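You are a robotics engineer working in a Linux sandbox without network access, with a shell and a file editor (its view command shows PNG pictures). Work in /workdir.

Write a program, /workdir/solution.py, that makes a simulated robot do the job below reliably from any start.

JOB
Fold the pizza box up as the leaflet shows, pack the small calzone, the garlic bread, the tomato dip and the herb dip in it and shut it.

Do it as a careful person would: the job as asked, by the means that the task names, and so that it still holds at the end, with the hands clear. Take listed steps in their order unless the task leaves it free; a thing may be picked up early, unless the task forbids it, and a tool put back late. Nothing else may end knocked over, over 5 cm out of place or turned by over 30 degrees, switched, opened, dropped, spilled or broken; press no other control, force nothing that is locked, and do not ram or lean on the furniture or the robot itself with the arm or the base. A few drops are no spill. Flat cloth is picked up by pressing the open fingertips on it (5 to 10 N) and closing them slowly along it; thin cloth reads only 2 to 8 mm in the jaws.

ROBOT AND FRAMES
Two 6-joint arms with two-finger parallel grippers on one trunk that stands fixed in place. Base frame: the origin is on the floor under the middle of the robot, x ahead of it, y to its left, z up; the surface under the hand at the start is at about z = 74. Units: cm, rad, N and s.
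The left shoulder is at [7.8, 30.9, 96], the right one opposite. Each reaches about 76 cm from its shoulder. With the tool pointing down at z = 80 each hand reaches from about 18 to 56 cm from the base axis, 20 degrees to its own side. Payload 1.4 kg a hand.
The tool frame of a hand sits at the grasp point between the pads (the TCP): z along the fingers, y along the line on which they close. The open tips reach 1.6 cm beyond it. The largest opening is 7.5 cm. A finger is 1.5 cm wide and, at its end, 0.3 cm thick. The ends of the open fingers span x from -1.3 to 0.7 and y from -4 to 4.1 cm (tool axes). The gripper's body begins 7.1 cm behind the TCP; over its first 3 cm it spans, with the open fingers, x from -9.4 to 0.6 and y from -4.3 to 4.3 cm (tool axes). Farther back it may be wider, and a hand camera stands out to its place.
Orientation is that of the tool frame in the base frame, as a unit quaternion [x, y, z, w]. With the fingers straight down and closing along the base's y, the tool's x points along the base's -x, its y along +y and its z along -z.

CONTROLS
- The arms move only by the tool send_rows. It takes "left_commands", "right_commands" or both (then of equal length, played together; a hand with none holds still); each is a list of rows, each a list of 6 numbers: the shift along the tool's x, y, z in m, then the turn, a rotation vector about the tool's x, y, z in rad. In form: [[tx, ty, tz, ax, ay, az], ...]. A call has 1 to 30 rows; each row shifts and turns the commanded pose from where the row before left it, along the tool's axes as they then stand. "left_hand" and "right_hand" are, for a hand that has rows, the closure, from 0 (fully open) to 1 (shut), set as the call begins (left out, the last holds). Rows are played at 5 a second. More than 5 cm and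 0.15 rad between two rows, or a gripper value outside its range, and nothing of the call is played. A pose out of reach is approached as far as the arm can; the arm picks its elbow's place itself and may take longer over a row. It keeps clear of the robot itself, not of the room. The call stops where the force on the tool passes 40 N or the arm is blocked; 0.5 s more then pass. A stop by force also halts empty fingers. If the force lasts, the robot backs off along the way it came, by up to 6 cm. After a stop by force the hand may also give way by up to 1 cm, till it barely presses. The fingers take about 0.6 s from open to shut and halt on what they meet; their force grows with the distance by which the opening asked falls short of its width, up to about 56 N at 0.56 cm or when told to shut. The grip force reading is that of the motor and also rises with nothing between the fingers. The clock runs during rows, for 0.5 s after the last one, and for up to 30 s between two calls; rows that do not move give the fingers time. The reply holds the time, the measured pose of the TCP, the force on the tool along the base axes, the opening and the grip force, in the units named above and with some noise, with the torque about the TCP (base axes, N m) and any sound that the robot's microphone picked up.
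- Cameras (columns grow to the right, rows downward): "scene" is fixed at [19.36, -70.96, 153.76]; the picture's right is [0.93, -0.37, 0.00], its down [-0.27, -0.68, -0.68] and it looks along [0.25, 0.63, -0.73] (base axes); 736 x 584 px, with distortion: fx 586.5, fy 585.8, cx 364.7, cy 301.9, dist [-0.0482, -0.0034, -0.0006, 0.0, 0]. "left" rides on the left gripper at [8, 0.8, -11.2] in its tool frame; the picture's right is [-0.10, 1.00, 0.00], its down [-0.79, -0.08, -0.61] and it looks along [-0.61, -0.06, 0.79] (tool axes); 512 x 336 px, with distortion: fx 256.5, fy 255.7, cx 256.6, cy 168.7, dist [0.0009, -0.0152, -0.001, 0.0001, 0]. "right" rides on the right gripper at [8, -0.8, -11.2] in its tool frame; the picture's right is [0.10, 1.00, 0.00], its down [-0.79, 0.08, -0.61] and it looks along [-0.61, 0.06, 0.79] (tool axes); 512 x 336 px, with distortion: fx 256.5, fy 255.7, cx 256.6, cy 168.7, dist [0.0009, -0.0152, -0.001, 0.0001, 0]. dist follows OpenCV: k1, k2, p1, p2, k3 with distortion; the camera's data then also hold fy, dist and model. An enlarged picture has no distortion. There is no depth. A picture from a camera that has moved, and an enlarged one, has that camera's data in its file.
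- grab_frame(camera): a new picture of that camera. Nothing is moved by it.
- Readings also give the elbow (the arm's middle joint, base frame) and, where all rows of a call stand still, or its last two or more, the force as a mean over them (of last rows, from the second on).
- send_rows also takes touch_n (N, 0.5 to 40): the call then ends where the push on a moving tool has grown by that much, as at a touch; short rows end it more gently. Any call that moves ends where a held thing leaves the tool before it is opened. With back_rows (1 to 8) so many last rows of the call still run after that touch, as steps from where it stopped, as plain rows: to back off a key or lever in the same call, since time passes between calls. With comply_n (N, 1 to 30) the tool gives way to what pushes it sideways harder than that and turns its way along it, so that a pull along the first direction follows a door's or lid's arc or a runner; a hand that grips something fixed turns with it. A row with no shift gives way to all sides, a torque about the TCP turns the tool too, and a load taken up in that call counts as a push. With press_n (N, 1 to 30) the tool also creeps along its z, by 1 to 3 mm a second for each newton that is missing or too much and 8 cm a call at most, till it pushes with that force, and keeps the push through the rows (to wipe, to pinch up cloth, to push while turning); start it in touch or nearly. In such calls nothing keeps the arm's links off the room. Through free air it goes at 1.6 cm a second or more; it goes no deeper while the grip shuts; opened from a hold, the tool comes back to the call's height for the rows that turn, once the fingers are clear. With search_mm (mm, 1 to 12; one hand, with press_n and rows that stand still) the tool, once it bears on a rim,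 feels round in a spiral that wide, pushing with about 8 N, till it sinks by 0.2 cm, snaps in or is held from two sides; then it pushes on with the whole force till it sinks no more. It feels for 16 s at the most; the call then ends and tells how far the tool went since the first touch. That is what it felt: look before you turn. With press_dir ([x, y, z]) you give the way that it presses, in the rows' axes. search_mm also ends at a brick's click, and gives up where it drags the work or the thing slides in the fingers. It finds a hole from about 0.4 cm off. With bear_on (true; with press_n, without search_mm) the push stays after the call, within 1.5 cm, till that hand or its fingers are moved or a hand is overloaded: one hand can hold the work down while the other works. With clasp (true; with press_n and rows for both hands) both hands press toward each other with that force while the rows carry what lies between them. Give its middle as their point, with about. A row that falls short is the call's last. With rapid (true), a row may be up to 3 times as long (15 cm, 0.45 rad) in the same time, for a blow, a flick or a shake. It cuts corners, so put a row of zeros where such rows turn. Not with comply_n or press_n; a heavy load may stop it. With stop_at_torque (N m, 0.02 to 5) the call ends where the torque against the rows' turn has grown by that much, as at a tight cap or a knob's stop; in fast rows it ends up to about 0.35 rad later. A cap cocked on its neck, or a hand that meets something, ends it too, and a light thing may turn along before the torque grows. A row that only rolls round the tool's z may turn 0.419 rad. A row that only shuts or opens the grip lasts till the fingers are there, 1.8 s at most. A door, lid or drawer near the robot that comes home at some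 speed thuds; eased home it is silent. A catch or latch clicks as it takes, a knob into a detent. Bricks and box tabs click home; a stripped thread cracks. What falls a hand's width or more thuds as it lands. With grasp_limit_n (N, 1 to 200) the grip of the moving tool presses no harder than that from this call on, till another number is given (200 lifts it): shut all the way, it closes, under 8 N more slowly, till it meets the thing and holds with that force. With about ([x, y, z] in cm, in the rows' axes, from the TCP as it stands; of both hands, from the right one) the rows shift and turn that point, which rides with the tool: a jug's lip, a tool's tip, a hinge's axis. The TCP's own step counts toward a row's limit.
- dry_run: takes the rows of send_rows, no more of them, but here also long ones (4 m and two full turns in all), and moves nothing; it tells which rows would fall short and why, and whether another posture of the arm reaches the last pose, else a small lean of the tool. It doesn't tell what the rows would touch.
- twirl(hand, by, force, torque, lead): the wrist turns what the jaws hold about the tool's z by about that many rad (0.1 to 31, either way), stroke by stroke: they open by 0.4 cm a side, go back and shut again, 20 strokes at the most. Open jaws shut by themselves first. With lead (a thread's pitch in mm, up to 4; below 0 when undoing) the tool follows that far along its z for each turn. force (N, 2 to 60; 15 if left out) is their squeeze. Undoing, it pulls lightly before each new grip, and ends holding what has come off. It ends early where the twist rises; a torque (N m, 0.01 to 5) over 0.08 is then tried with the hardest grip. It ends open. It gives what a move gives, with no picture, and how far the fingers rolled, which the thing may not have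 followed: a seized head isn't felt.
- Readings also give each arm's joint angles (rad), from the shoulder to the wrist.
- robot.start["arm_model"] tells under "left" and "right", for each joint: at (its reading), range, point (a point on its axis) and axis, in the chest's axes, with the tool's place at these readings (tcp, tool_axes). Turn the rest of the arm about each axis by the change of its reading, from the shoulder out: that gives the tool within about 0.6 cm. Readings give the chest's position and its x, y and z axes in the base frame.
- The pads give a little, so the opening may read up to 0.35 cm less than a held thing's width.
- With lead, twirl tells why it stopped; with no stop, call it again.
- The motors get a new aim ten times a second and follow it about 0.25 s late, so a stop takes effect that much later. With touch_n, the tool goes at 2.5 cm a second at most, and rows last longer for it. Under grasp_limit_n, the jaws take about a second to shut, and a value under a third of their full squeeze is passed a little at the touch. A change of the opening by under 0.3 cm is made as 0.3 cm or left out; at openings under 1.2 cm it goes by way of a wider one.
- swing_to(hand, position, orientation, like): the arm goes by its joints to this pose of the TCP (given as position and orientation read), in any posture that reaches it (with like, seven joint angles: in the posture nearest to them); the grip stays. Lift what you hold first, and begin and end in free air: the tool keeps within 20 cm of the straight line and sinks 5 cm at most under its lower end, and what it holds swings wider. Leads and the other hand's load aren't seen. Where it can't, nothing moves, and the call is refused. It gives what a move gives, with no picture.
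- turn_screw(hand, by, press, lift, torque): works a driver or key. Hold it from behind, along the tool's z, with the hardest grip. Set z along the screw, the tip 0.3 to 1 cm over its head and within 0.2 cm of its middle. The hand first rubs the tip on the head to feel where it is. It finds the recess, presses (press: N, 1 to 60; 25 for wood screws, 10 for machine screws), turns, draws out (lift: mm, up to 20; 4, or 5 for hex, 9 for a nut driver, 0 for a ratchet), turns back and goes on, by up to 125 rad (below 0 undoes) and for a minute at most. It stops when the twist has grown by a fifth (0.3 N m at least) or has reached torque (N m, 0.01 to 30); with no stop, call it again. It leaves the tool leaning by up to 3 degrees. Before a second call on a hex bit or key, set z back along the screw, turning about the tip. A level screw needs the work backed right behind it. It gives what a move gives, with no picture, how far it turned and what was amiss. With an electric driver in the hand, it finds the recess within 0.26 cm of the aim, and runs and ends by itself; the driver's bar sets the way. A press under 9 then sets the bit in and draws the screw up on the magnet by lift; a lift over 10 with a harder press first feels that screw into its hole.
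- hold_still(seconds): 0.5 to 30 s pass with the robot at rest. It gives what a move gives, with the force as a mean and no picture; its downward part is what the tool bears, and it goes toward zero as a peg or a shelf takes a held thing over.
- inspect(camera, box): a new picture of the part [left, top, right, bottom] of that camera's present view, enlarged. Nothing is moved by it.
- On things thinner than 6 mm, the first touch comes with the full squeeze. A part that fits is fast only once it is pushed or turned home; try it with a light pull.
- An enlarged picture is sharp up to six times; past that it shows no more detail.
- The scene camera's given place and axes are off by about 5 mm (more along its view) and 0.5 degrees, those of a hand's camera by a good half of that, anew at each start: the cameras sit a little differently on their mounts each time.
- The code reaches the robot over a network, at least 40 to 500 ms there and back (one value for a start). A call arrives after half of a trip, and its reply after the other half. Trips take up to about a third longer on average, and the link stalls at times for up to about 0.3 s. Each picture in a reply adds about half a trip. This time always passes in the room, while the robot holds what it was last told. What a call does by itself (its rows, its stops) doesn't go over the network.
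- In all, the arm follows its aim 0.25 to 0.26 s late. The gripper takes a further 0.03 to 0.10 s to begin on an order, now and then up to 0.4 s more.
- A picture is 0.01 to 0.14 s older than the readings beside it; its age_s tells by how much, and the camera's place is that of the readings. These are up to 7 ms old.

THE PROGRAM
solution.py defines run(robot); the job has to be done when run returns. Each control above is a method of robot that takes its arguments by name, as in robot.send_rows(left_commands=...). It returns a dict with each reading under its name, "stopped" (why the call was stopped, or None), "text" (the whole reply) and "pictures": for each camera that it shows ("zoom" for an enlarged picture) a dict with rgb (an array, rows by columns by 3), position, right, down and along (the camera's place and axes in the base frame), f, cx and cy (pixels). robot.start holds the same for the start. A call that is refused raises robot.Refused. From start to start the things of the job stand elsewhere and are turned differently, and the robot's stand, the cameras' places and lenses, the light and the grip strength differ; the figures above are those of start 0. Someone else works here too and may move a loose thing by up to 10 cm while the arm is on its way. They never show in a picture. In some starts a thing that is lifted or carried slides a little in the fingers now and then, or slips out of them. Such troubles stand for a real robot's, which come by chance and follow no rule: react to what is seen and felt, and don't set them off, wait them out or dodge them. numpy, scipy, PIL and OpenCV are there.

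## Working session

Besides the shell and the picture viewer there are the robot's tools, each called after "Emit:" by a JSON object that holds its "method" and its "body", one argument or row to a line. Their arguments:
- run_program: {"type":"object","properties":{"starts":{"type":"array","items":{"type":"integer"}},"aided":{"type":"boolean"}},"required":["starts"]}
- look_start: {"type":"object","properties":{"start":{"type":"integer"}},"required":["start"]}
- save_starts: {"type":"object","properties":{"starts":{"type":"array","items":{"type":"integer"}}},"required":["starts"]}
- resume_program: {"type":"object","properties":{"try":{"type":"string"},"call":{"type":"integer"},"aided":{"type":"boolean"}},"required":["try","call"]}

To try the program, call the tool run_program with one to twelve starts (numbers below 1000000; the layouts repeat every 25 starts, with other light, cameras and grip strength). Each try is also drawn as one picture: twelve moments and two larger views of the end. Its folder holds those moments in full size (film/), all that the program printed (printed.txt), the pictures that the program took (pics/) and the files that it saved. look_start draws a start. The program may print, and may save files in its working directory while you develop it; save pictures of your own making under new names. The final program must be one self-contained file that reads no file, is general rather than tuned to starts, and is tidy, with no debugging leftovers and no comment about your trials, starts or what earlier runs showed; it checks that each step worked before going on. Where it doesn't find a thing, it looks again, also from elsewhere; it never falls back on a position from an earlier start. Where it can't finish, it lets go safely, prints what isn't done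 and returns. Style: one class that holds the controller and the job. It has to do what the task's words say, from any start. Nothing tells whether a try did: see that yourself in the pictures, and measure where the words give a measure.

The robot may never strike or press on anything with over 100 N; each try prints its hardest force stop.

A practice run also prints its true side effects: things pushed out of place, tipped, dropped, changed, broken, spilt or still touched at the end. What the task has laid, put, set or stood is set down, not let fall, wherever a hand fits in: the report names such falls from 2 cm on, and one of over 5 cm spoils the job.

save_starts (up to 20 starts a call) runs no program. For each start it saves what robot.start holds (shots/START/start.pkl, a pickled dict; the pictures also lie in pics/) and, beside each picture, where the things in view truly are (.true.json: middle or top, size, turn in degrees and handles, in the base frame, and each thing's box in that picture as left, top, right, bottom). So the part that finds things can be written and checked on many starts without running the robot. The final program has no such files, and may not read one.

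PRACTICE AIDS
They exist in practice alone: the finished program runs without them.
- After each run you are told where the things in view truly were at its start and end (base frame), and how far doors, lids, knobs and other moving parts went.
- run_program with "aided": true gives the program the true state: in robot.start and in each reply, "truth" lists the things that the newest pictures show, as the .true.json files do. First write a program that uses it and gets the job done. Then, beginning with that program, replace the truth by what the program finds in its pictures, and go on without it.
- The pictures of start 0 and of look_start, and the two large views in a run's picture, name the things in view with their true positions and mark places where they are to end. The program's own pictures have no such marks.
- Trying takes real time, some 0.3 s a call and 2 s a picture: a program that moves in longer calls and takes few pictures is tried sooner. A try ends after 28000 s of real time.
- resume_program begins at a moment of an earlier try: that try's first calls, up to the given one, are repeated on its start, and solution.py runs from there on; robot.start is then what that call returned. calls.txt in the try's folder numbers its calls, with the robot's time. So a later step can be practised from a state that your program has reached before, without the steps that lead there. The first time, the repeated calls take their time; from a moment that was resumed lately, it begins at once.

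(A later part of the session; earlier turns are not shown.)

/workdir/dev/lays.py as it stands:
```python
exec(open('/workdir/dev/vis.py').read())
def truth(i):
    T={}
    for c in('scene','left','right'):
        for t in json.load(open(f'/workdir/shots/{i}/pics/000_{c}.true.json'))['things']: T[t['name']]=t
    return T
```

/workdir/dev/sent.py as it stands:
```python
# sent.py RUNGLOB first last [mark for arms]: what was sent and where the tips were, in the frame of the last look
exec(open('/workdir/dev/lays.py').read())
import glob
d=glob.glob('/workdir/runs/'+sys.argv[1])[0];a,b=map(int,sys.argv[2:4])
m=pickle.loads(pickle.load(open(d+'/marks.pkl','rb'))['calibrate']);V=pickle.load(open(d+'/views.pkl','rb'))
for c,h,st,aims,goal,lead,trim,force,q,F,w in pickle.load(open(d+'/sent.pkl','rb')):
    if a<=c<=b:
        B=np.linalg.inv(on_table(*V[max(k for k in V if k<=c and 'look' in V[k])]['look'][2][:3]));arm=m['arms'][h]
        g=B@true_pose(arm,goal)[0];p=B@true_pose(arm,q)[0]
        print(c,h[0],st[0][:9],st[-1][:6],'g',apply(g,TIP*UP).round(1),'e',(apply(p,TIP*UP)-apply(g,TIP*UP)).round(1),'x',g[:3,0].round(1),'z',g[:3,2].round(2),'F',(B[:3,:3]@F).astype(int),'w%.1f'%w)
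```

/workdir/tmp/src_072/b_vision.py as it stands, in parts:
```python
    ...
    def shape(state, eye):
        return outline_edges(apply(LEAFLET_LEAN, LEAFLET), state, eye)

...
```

```bash
cd /workdir && sed -n 1,50p src/f_steps.py; echo ...; sed -n 326,420p src/f_steps.py; sed -n 158,170p src/e_ways.py
```

```text
    # ------------------------------------------------------------ holding and sliding the box

    def press(self, way, newtons):
        self.travel(way.hand, way.poses[0], way.width)
        self.follow(way.hand, way.poses[1], pace=.7)
        for force in (3, newtons):
            self.push(way.hand, -force * UP)

    def lift_off(self, hand):
        self.push(hand, 0)
        self.follow(hand, shift(0, 0, 3) @ self.goal(hand))

    def hold_down(self, *plans):
        """The rear hand presses on the base where it leaves the front hand room for all its plans."""
        for left in range(3, -1, -1):
            if self.arms[self.rear_hand].force.any():
                return
            if not left:
                raise RuntimeError('the box does not stay in its place')
            box, holds = self.box, self.press_options(itertools.product((-3, 0, 3), (0, 4)))
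            works = [self.rate(self.front_hand, options, self.solids(FRONT), box) for options in plans]
            way = self.hold_way(self.rear_hand, holds, 22,
                                lambda body: sum(self.best_beside(ways, body)[0] for ways in works))
            self.rest(self.front_hand)
            self.press(way, 22)
            self.look(self.front_hand)
            if np.linalg.norm(difference(box, self.box)) > 2.5:
                self.lift_off(self.rear_hand)

    def take(self, hand, squeeze=200):
        """Shuts the hand on a panel."""
        if self.pinch(hand, squeeze) < .1:
            raise RuntimeError('the fingers have missed the card')

    def hold_front(self, height=1.5):
        """The front hand takes the box by its rolled wall."""
        if self.holder is None:
            way = self.handle_way(height, .7)
            self.travel(way.hand, way.poses[0], way.width)
            self.settle(way.hand, .3)
            self.follow(way.hand, way.poses[1])
            self.settle(way.hand)
            self.take(way.hand)
            self.holder, self.held_at = way.hand, way.poses[1]

    def let_go(self, rise, width=OPEN):
        hand, self.holder = self.holder, None
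        self.release(hand, width)
        self.back_off(hand, rise)
...
            self.lift_off(self.front_hand)

    def stroke(self, table):
        """Leads the front hand through a table of places, openings and forces at the front wall."""
        way = self.roll_way(table, alone=False)
        self.travel(way.hand, way.poses[0], way.width)
        forces = np.array([self.box[:3, :3] @ (0, y, z) for *_, y, z in table])
        for width, rows in itertools.groupby(range(1, len(table)), lambda k: table[k][3]):
            rows = list(rows)
            self.follow(way.hand, way.poses[rows], forces[rows], width, pace=1)
        width = self.pinch(way.hand, rows=6)
        self.note('stroke', way.hand, pic=True)
        return width

    def seat_tabs(self):
        """With the rolled wall between the fingers, draws its inner side down till the tabs click."""
        hand = self.front_hand
        for _ in range(9):
            self.release(hand, 1.5)
            self.follow(hand, shift(0, 0, TABLE + 2.2 - apply(self.goal(hand), TIP * UP)[2]) @ self.goal(hand))
            self.settle(hand, .4)
            width = self.pinch(hand, 8, rows=8)
            self.note('held %.1f N' % self.reading[hand + '_finger_force'], hand, pic=True)
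            if width > 1.15:
                self.pinch(hand, rows=6)
                continue
            for newtons in (12, 20, 26, 32):
                if self.clicks < 2:
                    self.push(hand, -newtons * UP)
            self.note('seat', hand, pic=True)
            self.pulls += 1
            if self.tabs_are_in():
                return

    def tabs_are_in(self):
        """A click between two calls goes unheard, so a wall that stands after six pulls counts too."""
        return self.clicks >= 2 or self.pulls >= 6

    def look_at_front(self):
        square = dict.fromkeys(FRONT + SIDES, 90)
        if self.clicks < 2:
            self.look(self.front_hand, *FRONT[:3])
        else:
            self.folds.update(square)
            self.look(self.front_hand, 'front')
        if self.folds['front'] < 82:
            self.clicks = self.pulls = 0
        if self.tabs_are_in():
            self.folds.update(square)

    def crease_front(self):
        """Bends the front wall up against the ears, and slides the box to where it can be rolled."""
        self.raise_front()
        hand, hinge = self.front_hand, self.box @ self.hinge('front')
        self.follow(hand, turn(hinge[:3, 0], self.folds['front'] - 94, hinge[:3, 3]) @ self.held_at)
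        self.wait(5)
        self.follow(hand, self.held_at)
        self.lift_off(self.rear_hand)
        self.bring((39, -5, 12), self.roll_way, lambda: self.roll_way(RETUCK))
        self.rest(self.rear_hand)
        self.let_go(9)
        self.folds['front'] = 52
        self.look(hand, 'front')

    def roll_front(self):
        """Raises the front wall, rolls the inner wall over the ears and seats its tabs."""
        hand = self.front_hand
        for _ in range(8):
            if self.folds['front'] > 82:
                self.press_wall_top()
            if self.tabs_are_in():
                return
            rolled = self.folds['top'] + self.folds['inner']
            if rolled < 28 and self.folds['front'] < 42:
                self.crease_front()
                continue
            table = HOOK if rolled < 28 else TUCK if rolled < 56 else RETUCK
            if not feasible(lambda: self.roll_way(table, alone=False)):
                self.lift_off(self.rear_hand)
            self.hold_down(*map(self.roll_options, {table, TUCK}))
            width = self.stroke(table)
            if table == HOOK:
                self.release(hand)
                self.back_off(hand, 6)
                self.folds['top'] = 42
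                self.look(hand, 'front', 'top')
                continue
            if .6 < width < 2.2 and self.tip(hand)[2] < TABLE + 3:
                self.seat_tabs()
            self.release(hand, 4)
            self.back_off(hand, 8)
            self.look_at_front()
        raise RuntimeError('the tabs do not go into their slots')

    def press_wall_top(self):
                             lambda body: sum(self.best_chain(stages, body)[0] for stages in sweeps))

    def roll_options(self, table):
        """One finger rolls the inner wall over the ears while the other backs the front wall."""
        hinge = self.hinge('front')
        return [option([hinge @ finger_pose(vec(along, y, z), tilt, lean, roll, -width)
                        for y, z, tilt, width, _, _ in table], table[0][3], lean ** 2 / 300)
                for along, lean, roll in itertools.product((-1.5, 0, 1.5), range(-30, 31, 10), (0, 180))]

    def roll_way(self, table=TUCK, alone=True):
        return self.best(self.front_hand, self.roll_options(table), FRONT, alone)

    def lift_way(self):
```

```bash
cd /workdir && sed -n 1,218p src/c_motion.py
```

```text
# ---------------------------------------------------------------- the controller and the job

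ROBOT_BODY = [block(np.eye(4), (-10, -46, 83), (18.2, 46, 89.5)),
              block(np.eye(4), (-8, -8, 0), (8, 8, 84)),
              block(np.eye(4), (-8, -4, 88), (3, 4, 160))]
TABLE_TOP = block(np.eye(4), (-200, -200, 0), (200, 200, TABLE))
TOO_TIGHT = .75  # 0 is ample room or play, 1 is a touch or a joint at its end


def option(poses, width=0.0, cost=0.0, **notes):
    """One way for a hand to do a step."""
    return SimpleNamespace(poses=np.array(poses), width=width, cost=cost, **notes)


def tightness_cost(tightness):
    return 6 * np.maximum(tightness, 0) ** 2 + 30 * (tightness > TOO_TIGHT)


def crowding(a, b):
    """How tight it gets between two arms, over all their postures."""
    gaps = cdist(a.middle.reshape(-1, 3), b.middle.reshape(-1, 3))
    gaps = gaps.reshape(len(a.middle), -1, len(b.middle), len(b.radius)).min((0, 2))
    return 1 - (gaps - a.radius[:, None] - b.radius).min() / 4


def feasible(*plans):
    try:
        return all(plan() for plan in plans)
    except RuntimeError:
        return False


class Job:
    def __init__(self, robot):
        self.robot = robot
        self.reading = robot.start
        self.cameras = {name: camera_of(picture) for name, picture in robot.start['pictures'].items()}
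        self.arms = {}
        chest = np.array(robot.start['chest position'])
        for hand in HANDS:
            arm = self.arms[hand] = arm_from(robot.start['arm_model'][hand], chest)
            arm.goal = self.joints(hand)
            arm.command, arm.checks = read_pose(arm, arm.goal)[0], 12
            arm.camera = np.linalg.inv(arm.command) @ self.cameras[hand].pose
            arm.lead, arm.trim, arm.force, arm.width = np.zeros(6), np.zeros(6), np.zeros(3), OPEN
        self.casts = dict.fromkeys(self.cameras, 0)
        self.scene_flaw = np.eye(4)
        self.box = None
        self.folds = dict.fromkeys(CREASES, 0.0)
        self.things, self.places = {}, {}
        self.bare_table, self.table_edge = None, None
        self.front_hand, self.rear_hand, self.near, self.far = None, None, None, None
        self.holder, self.held_at = None, None
        self.clicks, self.pulls, self.board_drawn = 0, 0, False
        self.random, self.variety = np.random.default_rng(0), 0

    # ------------------------------------------------------------ moving

    def joints(self, hand):
        return np.array(self.reading[hand + '_joint angles'])[JOINTS]

    def pose(self, hand):
        return true_pose(self.arms[hand], self.joints(hand))[0]

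    def tip(self, hand):
        return apply(self.pose(hand), TIP * UP)

    def goal(self, hand):
        return true_pose(self.arms[hand], self.arms[hand].goal)[0]

    def call(self, control, **arguments):
        reply = getattr(self.robot, control)(**arguments)
        if 'left_position' in reply:
            self.reading = reply
        self.clicks += str(reply.get('heard')).count('click')
        return reply

    def send(self, aims, **settings):
        """Sends the arms through these joint aims, with the fingers at their set widths."""
        count = np.arange(max(map(len, aims.values())))
        aims = {hand: rows.take(count, 0, mode='clip') for hand, rows in aims.items()}
        poses = {hand: np.concatenate([[arm.command], read_pose(
            arm, np.clip(aims[hand], arm.low + .003, arm.high - .003))])
            for hand, arm in self.arms.items() if hand in aims}
        steps = {hand: np.linalg.inv(p[:-1]) @ p[1:] for hand, p in poses.items()}
        parts = np.max([np.maximum(np.linalg.norm(s[:, :3, 3], axis=1) / 4.9,
                                   np.linalg.norm(rotvec_of(s), axis=1) / .148)
                        for s in steps.values()], 0).astype(int) + 1
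        rows = {hand: [np.r_[apply(spin(-w * k / n), step[:3, 3]) / 100, w] / n
                       for step, w, n in zip(s, rotvec_of(s), parts) for k in range(n)]
                for hand, s in steps.items()}
        for first in range(0, parts.sum(), 30):
            batch = {hand + '_commands': np.array(r[first:first + 30]).tolist()
                     for hand, r in rows.items()}
            if 'fall short' in self.call('dry_run', **batch)['text']:
                self.break_off(aims, 'a move is out of reach')
            grips = {hand + '_hand': 1 - self.arms[hand].width / OPEN for hand in aims}
            reply = self.call('send_rows', **batch, **grips, **settings)
            for hand, arm in self.arms.items():
                for row in rows.get(hand, [])[first:first + 30]:
                    arm.command = arm.command @ shift(100 * row[:3]) @ spin(row[3:])
            self.heed_stop(reply)
            slip = re.search(r'row (\d+).*left the tool', reply['stopped'] or '')
            if slip:
                played = np.searchsorted(parts.cumsum(), first + int(slip[1]))
                return self.send({hand: aims[hand][played:] if hand in aims else self.staying(hand)
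                                  for hand in HANDS}, **settings)
            if reply['stopped']:
                self.break_off(HANDS, 'a move was stopped')

    def wait(self, seconds):
        if self.heed_stop(self.call('hold_still', seconds=seconds)):
            self.break_off(HANDS, 'a hand was overloaded')

    def heed_stop(self, reply):
        """A stop makes the measured pose the commanded one."""
        for hand, arm in self.arms.items():
            if reply['stopped'] or hand + ' hand out of reach' in reply['text']:
                arm.command, arm.checks = read_pose(arm, self.joints(hand))[0], .3
        return reply['stopped']

    def break_off(self, hands, why):
        """After a move that was not played out, goes on from where the arms are."""
        for hand in hands:
            arm = self.arms[hand]
            arm.goal, arm.lead, arm.force = self.joints(hand), np.zeros(6), np.zeros(3)
        raise RuntimeError(why)

    def aims(self, hand, goals, forces):
        """Joint aims that lead the goals by the joints' friction and by the force to be given."""
        arm = self.arms[hand]
        if abs(goals[-1] - arm.goal).max() > .01:
            goals, forces = [*goals, goals[-1], goals[-1]], [*forces, forces[-1], forces[-1]]
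        aims = []
        for goal, trailing in zip(goals, friction(arm, goals)):
            step, arm.goal = goal - arm.goal, goal
            arm.lead = np.clip(arm.lead + step / .002, -1, 1)
            arm.trim = arm.trim * np.exp(-abs(step) / .05) * (arm.trim * arm.lead > 0)
            aims.append(goal + arm.lead * trailing + arm.trim + DRAG * step)
        arm.force = forces[-1]
        return aims + strain(arm, goals, forces)

    def check_command(self, hand):
        """A stop shifts the commanded pose unreported; in free air the joints show where it lies."""
        arm, q = self.arms[hand], self.joints(hand)
        arm.checks = min(arm.checks + 1, 12)
        shown = read_pose(arm, q + .9 * arm.lead * friction(arm, q))[0]
        arm.command = nudge(arm.command, difference(arm.command, shown) / arm.checks)

    def staying(self, hand, rows=1):
        arm = self.arms[hand]
        return self.aims(hand, [arm.goal] * rows, [arm.force] * rows)

    def course(self, hand, poses, force=None, width=None, pace=1.5):
        """Aims for straight lines through poses, pushing with one force or with one at each."""
        arm = self.arms[hand]
        poses = np.concatenate([[self.goal(hand)], np.reshape(poses, (-1, 4, 4))])
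        forces = np.tile(arm.force, (len(poses), 1))
        if force is not None:
            forces[1:] = force
        if width is not None:
            arm.width = width
        way, pushes = [], []
        for k, step in enumerate(difference(poses[:-1], poses[1:])):
            change = forces[k + 1] - forces[k]
            size = max(np.linalg.norm(step * (1, 1, 1, 14, 14, 14)) / pace, abs(change).max() / 6)
            for share in np.linspace(0, 1, int(size) + 2)[1:]:
                way.append(nudge(poses[k], step * share))
                pushes.append(forces[k] + change * share)
        return self.aims(hand, solve_true(arm, way), pushes)

    def follow(self, hand, poses, force=None, width=None, pace=1.5):
        self.send({hand: self.course(hand, poses, force, width, pace)})

    def together(self, ways):
        """Moves both hands in step, each through its own row of poses."""
        self.send({hand: self.aims(hand, solve_true(self.arms[hand], poses), np.zeros((len(poses), 3)))
                   for hand, poses in ways.items()})

    def push(self, hand, force):
        self.follow(hand, self.goal(hand), force)

    def grip(self, hand, width, rows=2, **settings):
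        """Sets the opening and returns what it comes to."""
        self.arms[hand].width = width
        self.send({hand: self.staying(hand, rows)}, **settings)
        return self.reading[hand + '_grip_width']

    def pinch(self, hand, squeeze=200, rows=3):
        """Shuts the hand with at most that force, and returns the width of what it holds."""
        return self.grip(hand, 0, rows, grasp_limit_n=squeeze)

    def release(self, hand, width=OPEN):
        """Lets the arm go slack where it is, so that it does not jump, and opens the hand."""
        arm = self.arms[hand]
        arm.goal, arm.lead, arm.force = self.joints(hand), np.zeros(6), np.zeros(3)
        self.grip(hand, arm.width, rows=1)
        self.grip(hand, width, grasp_limit_n=200)

    def back_off(self, hand, distance):
        self.follow(hand, self.goal(hand) @ shift(0, 0, -distance), 0)

    def settle(self, hand, within=.15):
        """Works the joints that friction holds off their goals closer to them."""
        arm = self.arms[hand]
        levers = jacobian(arm, arm.goal)[0, :3]
        for _ in range(4):
            miss = arm.goal - self.joints(hand)
            if not within < np.linalg.norm(levers @ miss) < 2.5:
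                break
            matters = abs(miss) * np.linalg.norm(levers, axis=0).clip(10) > within / 2
            led = np.sign(miss) * arm.lead > .8
            arm.trim = arm.trim + matters * led * .9 * miss.clip(-.025, .025)
            arm.lead = np.where(matters & ~led, .85 * np.sign(miss), arm.lead)
            self.grip(hand, arm.width, rows=1)

    # ------------------------------------------------------------ planning
```

```bash
cd /workdir && export OMP_NUM_THREADS=1; cat tmp/ang.py; python3 tmp/ang.py 072_start87 605 700 | cut -c1-200; echo; python3 dev/sent.py 072_start87 620 640 | cut -c1-200; echo; grep -h " stroke " runs/07[12]*/log.txt | awk '{print}' | head -0
```

```text
import pickle,sys,glob
d=glob.glob('/workdir/runs/'+sys.argv[1])[0];a,b=map(int,sys.argv[2:4]);last={}
sh=lambda n:''.join(w[0] for w in n.split()) if ' ' in n else n[:2]
for c,p,r,t in pickle.load(open(d+'/pics.pkl','rb')):
    if a<=c<=b:
        o=['%s=%.1f'%(sh(n),v['now']) for n,v in t.items() if 'now' in v and v['t']==c and abs(last.get(n,-99)-v['now'])>.15]
        last.update({n:v['now'] for n,v in t.items() if 'now' in v and v['t']==c and abs(last.get(n,-99)-v['now'])>.15})
        if o: print(c,*o)
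605 ls=82.0 lfe=82.8 lbe=62.8 fr=51.5 to=0.4 in=0.1 fl=0.0 rs=85.2 rbe=64.8 rfe=89.5
620 ba=0.0 li=-0.0
637 ls=86.4 lfe=91.3 fr=90.5 to=43.6 in=110.3 rs=86.5 rfe=91.3
646 ls=86.0 lfe=84.4 fr=52.8 to=32.6 in=61.4 rs=86.8 rfe=89.2
667 ls=87.0 lfe=89.9 fr=90.4 to=35.5 in=124.4 rs=87.0 rfe=89.9
676 ls=86.0 lfe=84.4 fr=52.8 to=32.7 in=71.2 rfe=89.1
697 ls=87.2 lfe=89.9 fr=90.5 to=36.6 in=125.1 rs=87.2 rfe=89.9

624 r stroke travel g [ -1.5 -22.7   9. ] e [ 0.1 -0.  -0.1] x [-1.  0.  0.] z [-0.    0.42 -0.91] F [-1  1  0] w5.5
626 r roll_fron follow g [-1.5 -9.1  4.4] e [ 0.1 -0.4  0.6] x [-1.  0. -0.] z [ 0.    0.34 -0.94] F [ 1 -4  7] w5.5
628 r roll_fron follow g [-1.5 -8.5  3.8] e [ 0.1 -0.3  1.4] x [-1.  0. -0.] z [ 0.    0.24 -0.97] F [ 0 -4  7] w4.2
630 r roll_fron follow g [-1.5 -8.7  3. ] e [0.1 0.1 1.7] x [-1.  0. -0.] z [ 0.    0.12 -0.99] F [-1 -3 13] w3.4
632 r roll_fron follow g [-1.5 -9.1  2.3] e [0.1 0.3 2.4] x [-1.  0. -0.] z [ 0. -0. -1.] F [-3 -3 16] w2.5
634 r roll_fron follow g [-1.5 -9.6  1.9] e [0.1 0.1 2.7] x [-1.  0. -0.] z [ 0. -0. -1.] F [ 0  0 19] w1.5
636 r stroke grip g [-1.5 -9.6  1.9] e [ 0.1 -0.1  2.7] x [-1.  0. -0.] z [ 0. -0. -1.] F [ 0 -2 21] w0.8
639 r roll_fron grip g [-1.4 -9.7  4.7] e [-0.  -0.2  0.3] x [-1. -0.  0.] z [-0. -0. -1.] F [ 0 -1  4] w0.8
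```

```bash
cd /workdir && for d in runs/07[012]_*; do echo "$d: $(sed -n '/== fold_back_ears/,/== roll_front/p' $d/log.txt | grep -E ' stroke | seat | held ' | head -7 | sed -E 's/ e \[[^]]*\]//; s/(lfe|rfe|ls|rs|lbe|rbe)=[0-9]+ ?//g; s/ F \[[^]]*\]//; s/ [0-9]+ [rl] / /' | tr '\n' '|' | cut -c1-420)"; done
```

```text
runs/070_start51:  stroke [1.7 -9.2 5. ] w0.00 fr=91 to=85 in=4 |!! 697 stopped in row 3 (right hand): the held thing left the tool; the comma| stroke [1.6 -9.5 1.8] w1.76 fr=90 to=83 in=82| held 11.3 N [1.6 -9.5 2. ] w1.64 to=79 in=88| held 19.3 N [1.4 -9.9 2. ] w0.88 to=71 in=109| seat [1.4 -10.1 1.6] w0.90 to=80 in=101| held 11.0 N [1.2 -10. 2. ] w0.92|
runs/070_start52: 
runs/070_start54:  stroke [1.5 -8.6 4.9] w0.00 fr=91 to=82 in=7 |!! 706 stopped in row 3 (right hand): the held thing left the tool; the comma| stroke [1.6 -9.4 2.1] w1.79 fr=89 to=91 in=71 | held 12.1 N [1.4 -9.3 2.1] w1.79| held 11.8 N [1.4 -9.3 2.1] w1.61 to=82 in=84|!! 743 stopped in row 1 (right hand): the held thing left the tool; the comma| held 11.2 N [1.4 -9.5 2.2] w1.21 to=72 in=102|
runs/070_start59:  stroke [1.5 -8.8 5.1] w0.00 fr=91 to=83 in=6 | stroke [1.7 -9.6 2.1] w1.65 fr=89 to=81 in=86 | held 22.9 N [1.7 -9.8 2.3] w0.94 to=70 in=109| seat [1.6 -10. 1.6] w0.91 to=80 in=100| held 7.5 N [1.6 -9.9 2.2] w0.94| seat [1.5 -10.1 0.1] w0.94| held 9.0 N [1.6 -10. 2.2] w0.94|
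runs/070_start61:  stroke [1.7 -8.7 4.9] w0.00 in=8 to=82 fr=91 |!! 784 stopped in row 4 (right hand): the held thing left the tool; the comma| stroke [1.5 -9.9 1.9] w0.84 in=108 to=72 fr=90 | held 21.2 N [1.4 -9.8 2.1] w0.90 in=103 to=77| seat [1.3 -10. 1.3] w0.90| held 7.9 N [1.3 -9.8 2.1] w0.92| seat [1. -10. -0.] w0.95 in=100 to=81|
runs/070_start63:  stroke [1.4 -8. 5.3] w0.00 fr=92 to=75 in=10 |!! 797 stopped in row 3 (right hand): the held thing left the tool; the comma|!! 801 stopped in row 3 (right hand): the held thing left the tool; the comma| stroke [1.5 -10. 1.5] w0.86 fr=90 to=71 in=110 | held 8.0 N [1.4 -9.9 2.4] w0.93| seat [1.4 -9.9 1.6] w0.96 to=81 in=100|
runs/070_start64:  stroke [1.7 -8.8 4.9] w0.00 fr=91 to=83 in=6 | stroke [1.5 -10. 1.9] w0.88 fr=90 to=73 in=107 | held 23.1 N [1.6 -9.9 2.2] w0.91 to=77 in=103| seat [1.6 -10.1 1.7] w0.91| held 8.1 N [1.8 -10. 2.4] w0.94| seat [1.7 -10.1 1.6] w0.94 to=80 in=100|
runs/070_start66:  stroke [-1.3 -8.7 5.3] w0.00 fr=91 to=80 in=7| stroke [-1.3 -9.5 2. ] w1.68 fr=89 to=83 in=83| held 6.7 N [-1.4 -9.6 2.1] w1.48 to=76 in=94| held 21.2 N [-1.4 -10. 2.1] w0.90 in=102| seat [-1.5 -10. 1.7] w0.91 to=81|
runs/070_start67:  stroke [-1.6 -9.1 5. ] w0.00 fr=91 to=78 in=11 | stroke [-1.6 -9.5 2. ] w1.62 fr=89 to=81 in=85 | held 11.3 N [-1.7 -9.4 2.1] w1.62| held 10.7 N [-1.7 -9.7 2.3] w0.96 to=70 in=109| seat [-1.6 -9.7 1.3] w1.02| held 17.3 N [-1.4 -9.7 2.3] w0.90| seat [-1.4 -9.9 2. ] w0.93 to=75 in=105|
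runs/070_start68:  stroke [-1.7 -9.7 4.9] w0.00 to=92 fr=89 | stroke [-0.5 -9.8 1.7] w0.85 in=108 to=72 fr=90 | held 11.7 N [-0.5 -9.8 2.2] w0.93 in=103 to=77| seat [-0.7 -9.8 1.9] w0.90 in=100 to=81|
runs/070_start70:  stroke [-1.7 -9.6 1.8] w1.75 fr=89 to=84 in=80 | held 11.9 N [-1.7 -9.5 2. ] w1.67 in=85| held 20.2 N [-1.8 -9.9 2.1] w0.87 to=71 in=109| seat [-1.8 -9.9 1.7] w0.91 to=80 in=101| held 6.7 N [-1.9 -10. 2.2] w0.95| seat [-1.9 -10. 2.2] w0.95|
runs/070_start71:  stroke [1.4 -8.7 5.1] w0.00 to=80 fr=91 in=8 |!! 700 stopped in row 3 (right hand): the held thing left the tool; the comma| stroke [1.5 -9.5 2.1] w1.58 to=79 fr=89 in=88 | held 9.7 N [1.4 -9.4 2.2] w1.65| held 8.0 N [1.4 -9.7 2.2] w0.99 to=70 in=109| seat [1.2 -9.9 -0. ] w1.01| held 38.8 N [1.2 -9.8 1.9] w0.88|
runs/071_start50:  stroke [-1.4 -9. 5. ] w0.00 fr=91 to=83 in=5 | stroke [-0.1 -9.6 1.9] w1.72 fr=89 to=84 in=80 | held 6.7 N [-0.2 -9.6 2. ] w1.68 in=84| held 7.0 N [-0.2 -9.9 2.1] w0.94 to=71 in=108| seat [-0.2 -9.9 -0. ] w0.95 to=81 in=100|
runs/071_start53:  stroke [1.4 -9. 5. ] w0.00 fr=91 to=84 in=4 | stroke [1.4 -9.7 2.2] w1.62 fr=89 to=83 in=81 | held 8.9 N [1.4 -9.6 2.3] w1.62| held 23.2 N [1.3 -9.9 2.2] w0.92 to=70 in=109| seat [1.2 -10.1 1.8] w0.90 to=80 in=100|
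runs/071_start55:  stroke [-1.5 -9.2 5.3] w0.00 fr=91 to=85 in=4 |!! 742 stopped in row 3 (right hand): the held thing left the tool; the comma|!! 746 stopped in row 3 (right hand): the held thing left the tool; the comma| stroke [-1.7 -10. 1.7] w0.85 fr=90 to=71 in=110 | held 7.8 N [-1.6 -9.9 2.2] w0.92| seat [-1.4 -10. 1.5] w0.95 to=81 in=100|
runs/071_start58:  stroke [1.3 -8.9 5. ] w0.00 in=5 to=84 fr=91 | stroke [1.6 -9.5 2. ] w1.70 in=83 to=82 fr=89 | held 11.6 N [1.5 -9.4 2.1] w1.68| held 10.9 N [1.5 -9.8 2.1] w0.91 in=103 to=77| seat [1.6 -9.9 1.8] w0.94|
runs/071_start60:  stroke [1.6 -8.9 4.9] w0.00 in=4 to=85 fr=91 |!! 710 stopped in row 3 (right hand): the held thing left the tool; the comma| stroke [1.5 -9.8 1.8] w0.85 in=109 to=71 fr=90 | held 19.3 N [1.3 -9.8 1.9] w0.89| seat [1.4 -10. 1.5] w0.92 in=103 to=78 | held 11.3 N [1.4 -9.9 2. ] w0.92| seat [1.5 -10. 1.9] w0.93|
runs/071_start62:  stroke [-1.6 -8.9 5.1] w0.00 fr=91 to=84 in=5 | stroke [-0.5 -9.6 1.7] w1.26 fr=89 to=72 in=102 | held 21.6 N [-0.4 -9.7 2.4] w0.94 in=109| seat [-0.9 -9.8 1.7] w0.94| held 18.6 N [-0.7 -9.9 2.4] w0.94| seat [-1.1 -9.8 1.8] w0.94| held 11.1 N [-1. -9.9 2.2] w0.92 to=76 in=104|
runs/071_start65:  stroke [1.8 -8.9 4.9] w0.00 in=5 to=84 fr=91 |!! 705 stopped in row 3 (right hand): the held thing left the tool; the comma| stroke [1.6 -9.6 2. ] w1.48 in=94 to=76 fr=89| held 20.4 N [1.6 -9.9 2.2] w0.89 in=109 to=71| seat [1.4 -10. 1.4] w0.90| held 6.6 N [1.5 -9.9 2.3] w0.94 in=103 to=77 | seat [1.2 -10.1 0.8] w0.96 in=100 to=81|
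runs/071_start72:  stroke [-1.4 -8.7 5.1] w0.00 fr=91 to=82 in=7 |!! 740 stopped in row 4 (left hand): the held thing left the tool; the comman| stroke [-1.6 -9.4 2. ] w1.68 fr=89 to=83 in=82 | held 7.0 N [-1.5 -9.3 2. ] w1.63 in=87| held 20.7 N [-1.4 -9.6 2.1] w0.95 to=70 in=109| seat [-1.5 -9.8 1.8] w0.93| held 10.8 N [-1.3 -9.7 2. ] w0.93 to=80 in=100|
runs/071_start73:  stroke [1.4 -8.7 4.9] w0.00 fr=91 to=83 in=6 | stroke [1.4 -9.5 2.1] w1.68 fr=89 to=84 in=80 | held 8.4 N [1.2 -9.4 2.2] w1.66 in=85| held 23.8 N [1.3 -9.7 2.1] w0.94 to=70 in=109| seat [1.2 -9.9 1.4] w0.91 to=81 in=100|
runs/071_start76:  stroke [1.7 -9.1 5.1] w0.00 fr=91 to=84 in=4 | stroke [1.6 -9.9 1.8] w0.85 fr=90 to=72 in=109 | held 20.1 N [1.5 -10. 2.1] w0.90 to=77 in=104| seat [1.5 -10. 1.8] w0.91 to=81 in=100|
runs/071_start77: 
runs/071_start89:  stroke [1.7 -9. 4.8] w0.00 fr=91 to=84 in=5 | stroke [1.6 -9.5 2.1] w1.62 fr=89 to=83 in=82 | held 9.0 N [1.6 -9.6 2.3] w1.62| held 21.7 N [1.6 -9.9 2. ] w0.90 to=78 in=103| seat [1.5 -10. 1.7] w0.90|
runs/072_start102:  stroke [1.7 -9. 5.1] w0.00 fr=91 to=59 in=31 | stroke [1.5 -9.9 1.6] w0.84 fr=90 to=70 in=110 | held 8.0 N [1.4 -9.8 2.1] w0.91 to=66 in=114| seat [1.5 -10. 1.5] w0.94| held 32.8 N [1.5 -10. 2.4] w0.84| seat [1.5 -10. 2. ] w0.84| held 7.1 N [1.4 -9.9 2.4] w0.88 to=62 in=118|
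runs/072_start56:  stroke [1.4 -9. 4.8] w0.00 fr=91 to=74 in=14 | stroke [1.5 -9.6 2. ] w1.68 fr=89 to=85 in=78 | held 10.9 N [1.3 -9.7 2. ] w1.64 in=83| held 11.7 N [1.3 -9.9 2. ] w0.92 to=77 in=103| seat [1.3 -10. 1.6] w0.88 to=81 in=100|
runs/072_start57:  stroke [1.5 -8.9 5.2] w0.00 fr=91 to=82 in=6 | stroke [1.7 -9.6 2.1] w1.52 fr=90 to=77 in=91 | held 5.7 N [1.6 -9.7 2.2] w1.61| held 11.4 N [1.7 -10. 2.2] w0.93 in=103| seat [1.7 -10.1 1.8] w0.90 to=81| stroke [1.7 -10.3 0.8] w0.84| held 12.2 N [1.3 -10.3 2.2] w0.93|
runs/072_start69:  stroke [1.5 -9.2 5.1] w0.00 fr=91 to=85 in=3 | stroke [1.6 -9.6 1.9] w1.64 fr=90 to=80 in=86 | held 8.0 N [1.5 -9.6 2. ] w1.61| held 22.5 N [1.6 -9.9 2.1] w0.94 to=69 in=109| seat [1.6 -10.1 1.6] w0.91 to=80 in=100|
runs/072_start74:  stroke [1.4 -8.8 4.8] w0.00 fr=91 to=84 in=6 |!! 721 stopped in row 4 (right hand): the held thing left the tool; the comma|!! 725 stopped in row 3 (right hand): the held thing left the tool; the comma| stroke [1.6 -9.8 1.9] w0.86 fr=90 to=72 in=108 | held 21.6 N [1.4 -9.7 2.1] w0.92| seat [1.3 -9.9 1.3] w0.92 to=80 in=100| held 7.5 N [1.2 -9.8 2.1] w0.96|
runs/072_start79:  stroke [1.4 -9. 5.1] w0.00 fr=91 to=83 in=4 | stroke [1.5 -9.5 1.8] w1.64 fr=89 to=79 in=88 | held 7.5 N [1.5 -9.5 1.9] w1.60| held 21.0 N [1.3 -9.8 2.1] w0.94 to=70 in=109| seat [1.3 -10. 1.7] w0.92 to=80 in=100| held 10.9 N [1.3 -10. 2.1] w0.92| seat [1.5 -10. 0.1] w0.92|
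runs/072_start83:  stroke [1.4 -9.2 4.9] w0.00 in=6 to=83 fr=91 |!! 680 stopped in row 3 (right hand): the held thing left the tool; the comma| stroke [1.6 -9.6 1.9] w1.52 in=92 to=76 fr=90 | held 3.9 N [1.5 -9.7 2. ] w1.40 in=98| held 6.9 N [1.5 -9.8 2. ] w1.29 in=102 to=72| held 18.6 N [1.5 -9.9 2. ] w0.90 in=109| seat [1.3 -10. 1.3] w0.90 in=103 to=77|
runs/072_start84:  stroke [1.5 -8.8 4.9] w0.00 fr=91 to=81 in=7 |!! 826 stopped in row 3 (right hand): the held thing left the tool; the comma| stroke [1.7 -9.6 2.1] w1.68 fr=89 to=85 in=79 | held 6.7 N [1.5 -9.6 2.2] w1.68| held 5.9 N [1.6 -9.5 2.2] w1.55 to=80 in=88| held 8.5 N [1.6 -9.6 2.2] w1.43 to=76 in=93| held 22.3 N [1.6 -9.8 2.2] w0.95 to=70 in=109|
runs/072_start87:  stroke [-1.4 -9.7 4.7] w0.79 fr=90 to=44 in=110| stroke [0.1 -9.9 4.7] w0.68 fr=90 in=124| stroke [0.2 -10. 4.7] w0.68 fr=90 to=37 in=125| stroke [0.2 -9.9 4.7] w0.68 fr=90 in=127| stroke [0.2 -9.9 4.7] w0.68 fr=90 in=126| stroke [0.2 -9.8 4.7] w0.68 fr=90 in=128| stroke [0.1 -10. 4.7] w0.68 fr=90 in=126|
runs/072_start90:  stroke [1.8 -8. 5.3] w0.00 fr=92 to=73 in=11 | stroke [1.5 -10.1 2.2] w0.85 fr=90 to=70 in=110 | held 7.8 N [1.5 -10. 2.2] w1.40 to=74 in=98| held 19.1 N [1.5 -10.1 2.2] w0.90 in=109| seat [1.1 -10.3 1.3] w0.90 to=80 in=100|
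runs/072_start91:  stroke [-1.5 -9.1 5.1] w0.00 fr=91 to=85| stroke [-1.5 -9.4 1.9] w1.67 fr=89 to=81 in=85| held 8.1 N [-1.6 -9.4 2.1] w1.61 in=89| held 23.1 N [-1.8 -9.8 2.1] w0.93 to=70 in=109| seat [-1.7 -10. 1.8] w0.90| held 7.1 N [-1.7 -9.9 2.3] w0.93 to=76 in=104| seat [-1.6 -10. 2. ] w0.96 to=80 in=100|
runs/072_start96:  stroke [1.7 -8.5 5.2] w0.00 fr=91 to=78 in=8 | stroke [1.7 -9.5 2.1] w1.74 fr=89 to=84 in=80 | held 7.6 N [1.5 -9.5 2.2] w1.73| held 22.3 N [1.6 -9.8 2.1] w0.94 to=70 in=109| seat [1.5 -10. 1.5] w0.91 to=80 in=100|
```

```bash
cd /workdir && export OMP_NUM_THREADS=1; python3 dev/sent.py 072_start87 678 698 | cut -c1-170; echo; python3 dev/sent.py 072_start102 645 715 | cut -c1-170; python3 tmp/ang.py 072_start102 660 830; python3 dev/sent.py 072_start102 826 846 | cut -c1-170;  python3 dev/sent.py 072_start102 916 935 | cut -c1-170; cat tmp/pp.py
```

```text
680 r stroke travel g [  0.  -16.2   9.6] e [0.2 0.1 0.1] x [-1.   0.1 -0.1] z [ 0.17  0.82 -0.55] F [-1  1  0] w6.5
682 r roll_fron follow g [ 0.  -8.8  7.1] e [-0.1  0.3  0.7] x [-1.   0.1 -0.1] z [ 0.17  0.82 -0.55] F [ 0 -3  0] w6.5
684 r roll_fron follow g [ 0.  -8.8  6. ] e [0.1 0.6 1.5] x [-1.   0.1 -0.1] z [ 0.17  0.71 -0.68] F [ 0 -4  5] w5.2
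686 r roll_fron follow g [ 0.  -8.5  4.5] e [0.2 0.4 1.6] x [-1.   0.1 -0.2] z [ 0.17  0.45 -0.88] F [ 0 -3  8] w4.5
688 r roll_fron follow g [ 0.  -8.5  3. ] e [0.2 0.4 2.4] x [-1.   0.  -0.2] z [ 0.17  0.24 -0.96] F [-1 -2 18] w4.2
690 r roll_fron follow g [ 0.  -8.7  1.7] e [ 0.1 -0.6  2.8] x [-1.   0.  -0.2] z [ 0.17 -0.   -0.98] F [-4  0 23] w3.3
692 r roll_fron follow g [ 0.  -9.1  1.1] e [ 0.2 -0.7  3.3] x [-1.   0.  -0.2] z [ 0.17 -0.   -0.98] F [-3 -1 29] w2.4
694 r roll_fron follow g [ 0.  -9.8  1.1] e [ 0.2 -0.2  3.6] x [-1.   0.  -0.2] z [ 0.17 -0.   -0.98] F [-3  0 23] w0.7
696 r stroke grip g [ 0.  -9.8  1.1] e [ 0.2 -0.2  3.6] x [-1.   0.  -0.2] z [ 0.17 -0.   -0.98] F [-2  0 24] w0.7

649 r stroke travel g [  1.5 -22.7   9. ] e [-0.  -0.3 -0.3] x [-1.  0. -0.] z [ 0.    0.42 -0.91] F [-3  2  0] w5.5
651 r roll_fron follow g [ 1.5 -9.1  4.4] e [-0.1  0.1  0.6] x [-1. -0.  0.] z [-0.    0.34 -0.94] F [ 0 -3  6] w5.5
653 r roll_fron follow g [ 1.5 -8.5  3.8] e [0.  0.1 1. ] x [-1. -0.  0.] z [-0.    0.24 -0.97] F [ 0 -4 10] w4.2
655 r roll_fron follow g [ 1.5 -8.7  3. ] e [0.  0.5 1.7] x [-1. -0.  0.] z [-0.    0.12 -0.99] F [-3 -4 12] w3.5
657 r roll_fron follow g [ 1.5 -9.1  2.3] e [0.  0.6 2.6] x [-1.  0.  0.] z [-0. -0. -1.] F [-2 -2 14] w2.4
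659 r roll_fron follow g [ 1.5 -9.6  1.9] e [0.1 0.7 3. ] x [-1.  0.  0.] z [-0. -0. -1.] F [ 1  0 18] w1.4
661 r stroke grip g [ 1.5 -9.6  1.9] e [0.2 0.6 3.2] x [-1.  0.  0.] z [-0. -0. -1.] F [ 0  0 18] w0.0
664 r roll_fron grip g [ 1.7 -9.   5.1] e [ 0.  -0.   0.3] x [-1.  0. -0.] z [ 0.    0.02 -1.  ] F [0 0 5] w0.0
666 r roll_fron grip g [ 1.7 -9.   5.1] e [-0.1 -1.5  0.4] x [-1.  0. -0.] z [ 0.    0.02 -1.  ] F [ 0 -1  1] w7.5
668 r roll_fron follow g [ 1.7 -9.2 11.1] e [ 0.2 -0.9  0.1] x [-1.  0. -0.] z [ 0.    0.02 -1.  ] F [0 0 0] w7.5
670 r look travel g [ -0.1 -16.2  11.4] e [-0.1 -0.1 -0.3] x [-0.6 -0.8 -0.2] z [-0.06  0.34 -0.94] F [0 0 0] w7.5
675 r stroke travel g [  1.5 -17.3  11.2] e [ 0.1 -0.  -0. ] x [-1.  0. -0.] z [ 0.    0.34 -0.94] F [-2  0  0] w5.5
677 r roll_fron follow g [ 1.5 -9.1  2.8] e [-0.1  0.5 -0.2] x [-1. -0.  0.] z [-0.    0.09 -1.  ] F [0 0 6] w5.5
679 r roll_fron follow g [ 1.5 -8.6  2.4] e [-0.   0.5 -0.4] x [-1.  0.  0.] z [-0.    0.05 -1.  ] F [-3  0  4] w4.2
681 r roll_fron follow g [ 1.5 -8.7  1.7] e [-0.   0.1 -0.1] x [-1.  0.  0.] z [-0. -0. -1.] F [-4 -2  6] w3.2
683 r roll_fron follow g [ 1.5 -9.1  1.1] e [-0.  -0.   0.4] x [-1.  0.  0.] z [-0. -0. -1.] F [0 0 5] w2.3
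685 r roll_fron follow g [ 1.5 -9.8  1.1] e [ 0.  -0.1  0.5] x [-1.  0.  0.] z [-0. -0. -1.] F [1 1 1] w0.8
687 r stroke grip g [ 1.5 -9.8  1.1] e [ 0.  -0.2  0.5] x [-1.  0.  0.] z [-0. -0. -1.] F [0 0 3] w0.8
690 r seat_tabs grip g [ 1.5 -9.9  1.6] e [-0.   0.1  0. ] x [-1.  0.  0.] z [-0.   -0.02 -1.  ] F [1 0 4] w0.8
692 r seat_tabs grip g [ 1.5 -9.9  1.6] e [-0.1  0.3  0. ] x [-1.  0.  0.] z [-0.   -0.02 -1.  ] F [0 0 0] w1.5
694 r roll_fron follow g [ 1.5 -9.9  2.2] e [-0.1  0.3 -0.4] x [-1.  0.  0.] z [-0.   -0.02 -1.  ] F [-1  0 -4] w1.5
696 r seat_tabs grip g [ 1.5 -9.9  2.2] e [-0.2  0.3 -0.4] x [-1.  0.  0.] z [-0.   -0.02 -1.  ] F [ 0  0 -4] w1.5
698 r seat_tabs grip g [ 1.5 -9.9  2.2] e [-0.1  0.3 -0.2] x [-1.  0.  0.] z [-0.   -0.02 -1.  ] F [0 0 0] w1.5
700 r seat_tabs grip g [ 1.5 -9.9  2.2] e [-0.1  0.1 -0.1] x [-1.  0.  0.] z [-0.   -0.02 -1.  ] F [ 0 -1 -4] w0.9
703 r seat_tabs follow g [ 1.5 -9.9  2.2] e [ 0.   0.  -0.2] x [-1.  0.  0.] z [-0.   -0.02 -1.  ] F [1 0 0] w0.9
705 r seat_tabs follow g [ 1.5 -9.9  2.2] e [-0.1  0.1 -0.3] x [-1.  0.  0.] z [-0.   -0.02 -1.  ] F [0 0 6] w0.9
707 r seat_tabs follow g [ 1.5 -9.9  2.2] e [-0.1  0.  -0.4] x [-1.  0.  0.] z [-0.   -0.02 -1.  ] F [ 0  0 11] w0.9
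709 r seat_tabs follow g [ 1.5 -9.9  2.2] e [ 0.  -0.  -0.7] x [-1.  0.  0.] z [-0.   -0.02 -1.  ] F [ 0  0 14] w0.9
712 r seat_tabs grip g [  1.5 -10.    1.5] e [0.  0.2 0.1] x [-1.  0. -0.] z [ 0.   -0.02 -1.  ] F [0 0 4] w0.9
714 r seat_tabs grip g [  1.5 -10.    1.5] e [0.  0.4 0.1] x [-1.  0. -0.] z [ 0.   -0.02 -1.  ] F [0 0 1] w1.5
662 ba=0.0 lbe=60.2 lfe=96.5 rbe=64.4 ls=84.6 fr=90.9 to=59.3 in=30.8 rfe=96.5 rs=84.6
671 lfe=83.3 fr=52.5 to=31.0 in=23.5 rfe=83.3
688 lfe=89.8 ls=88.3 fr=90.3 to=69.9 in=110.2 rfe=89.8 rs=88.3
701 to=65.6 in=114.2
710 lfe=90.0 fr=90.5 rfe=90.0
723 ls=88.1 to=63.2 in=116.5
732 rs=88.1
741 to=61.6 in=118.0
750 to=62.6 in=117.0
761 ls=87.9 to=59.9 in=119.2
770 ls=88.1 to=62.4 in=117.2
783 ls=87.9 to=59.9 in=119.4
792 to=61.0 in=118.5
805 to=60.6 in=118.9
814 to=61.8 in=117.7
823 lfe=84.7 ls=86.5 fr=52.9 to=39.2 in=71.1 rfe=85.4 rs=87.3
827 r stroke travel g [  1.5 -16.2   9.6] e [-0.   0.1 -0.1] x [-1.   0.1 -0.1] z [ 0.17  0.82 -0.55] F [-1  1  0] w6.5
829 r roll_fron follow g [ 1.5 -8.8  7.1] e [-0.   0.3  0.5] x [-1.   0.1 -0.1] z [ 0.17  0.82 -0.55] F [ 0 -3  0] w6.5
831 r roll_fron follow g [ 1.5 -8.8  6. ] e [0.1 0.7 1.3] x [-1.   0.1 -0.1] z [ 0.17  0.71 -0.68] F [ 0 -3  3] w5.2
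833 r roll_fron follow g [ 1.5 -8.5  4.5] e [0.1 0.8 2. ] x [-1.   0.1 -0.2] z [ 0.17  0.45 -0.88] F [ 0 -2  9] w4.5
835 r roll_fron follow g [ 1.5 -8.5  3. ] e [0.1 0.9 2.7] x [-1.   0.  -0.2] z [ 0.17  0.24 -0.96] F [-5 -2 21] w4.1
837 r roll_fron follow g [ 1.5 -8.7  1.7] e [0.  0.8 3.3] x [-1.   0.  -0.2] z [ 0.17 -0.   -0.98] F [-5  0 24] w3.3
839 r roll_fron follow g [ 1.5 -9.1  1.1] e [0.1 0.7 3.9] x [-1.   0.  -0.2] z [ 0.17 -0.   -0.98] F [-4  1 26] w2.3
841 r roll_fron follow g [ 1.5 -9.8  1.1] e [0.1 0.2 3.9] x [-1.   0.  -0.2] z [ 0.17 -0.   -0.98] F [-2 -1 20] w0.0
843 r stroke grip g [ 1.5 -9.8  1.1] e [0.1 0.2 3.9] x [-1.   0.  -0.2] z [ 0.17 -0.   -0.98] F [-1  0 20] w0.0
846 r roll_fron grip g [ 1.6 -9.6  5. ] e [ 0.  -0.   0.4] x [-1.   0.  -0.2] z [ 0.19  0.   -0.98] F [ 0 -1  5] w0.0
917 r stroke travel g [  1.5 -16.2   9.6] e [-0.1  0.1 -0. ] x [-1.   0.1 -0.1] z [ 0.17  0.82 -0.55] F [-2  1  1] w6.5
919 r roll_fron follow g [ 1.5 -8.8  7.1] e [-0.   0.5  0.7] x [-1.   0.1 -0.1] z [ 0.17  0.82 -0.55] F [ 2 -3  0] w6.5
921 r roll_fron follow g [ 1.5 -8.8  6. ] e [-0.   1.   1.4] x [-1.   0.1 -0.1] z [ 0.17  0.71 -0.68] F [ 2 -2  3] w5.2
923 r roll_fron follow g [ 1.5 -8.5  4.5] e [-0.   1.3  1.7] x [-1.   0.1 -0.2] z [ 0.17  0.45 -0.88] F [ 1 -1  7] w4.5
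925 r roll_fron follow g [ 1.5 -8.5  3. ] e [-0.   1.4  2.4] x [-1.   0.  -0.2] z [ 0.17  0.24 -0.96] F [-4 -1 18] w4.2
927 r roll_fron follow g [ 1.5 -8.7  1.7] e [-0.   1.2  3.1] x [-1.   0.  -0.2] z [ 0.17 -0.   -0.98] F [-4  0 21] w3.3
929 r roll_fron follow g [ 1.5 -9.1  1.1] e [0.  1.1 3.6] x [-1.   0.  -0.2] z [ 0.17 -0.   -0.98] F [-2  1 28] w2.3
931 r roll_fron follow g [ 1.5 -9.8  1.1] e [0.  0.6 3.6] x [-1.   0.  -0.2] z [ 0.17 -0.   -0.98] F [-2  0 18] w0.0
933 r stroke grip g [ 1.5 -9.8  1.1] e [0.  0.7 3.6] x [-1.   0.  -0.2] z [ 0.17 -0.   -0.98] F [-2  0 16] w0.0
import pickle,sys,glob,numpy as np,cv2
d=glob.glob('/workdir/runs/%s'%sys.argv[1])[0]
P=pickle.load(open(d+'/pics.pkl','rb'))
ims=[]
for c in map(int,sys.argv[2:]):
    p=min(P,key=lambda p:abs(p[0]-c))
    for k,v in p[1].items():
        im=np.array(v['rgb'])[...,::-1].copy(); im=cv2.resize(im,(int(im.shape[1]*420/im.shape[0]),420))
        cv2.putText(im,'%d %s'%(p[0],k),(5,15),0,.5,(0,0,255),1); ims.append(im)
rows=[np.hstack(ims[i:i+2]) for i in range(0,len(ims),2)]
W=max(r.shape[1] for r in rows)
cv2.imwrite('/workdir/tmp/v.png',np.vstack([np.pad(r,((0,0),(0,W-r.shape[1]),(0,0))) for r in rows]))
```

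```bash
cd /workdir && python3 tmp/pp.py 072_start87 637 697 && cp tmp/v.png tmp/v1.png && python3 tmp/pp.py 072_start102 710 844 && python3 -c "
import cv2,numpy as np
a=cv2.imread('tmp/v1.png');b=cv2.imread('tmp/v.png');print(a.shape,b.shape)
W=max(a.shape[1],b.shape[1])
cv2.imwrite('tmp/v.png',np.vstack([np.pad(x,((0,0),(0,W-x.shape[1]),(0,0))) for x in (a,b)]))"
```

```text
(420, 1280, 3) (420, 1280, 3)
```

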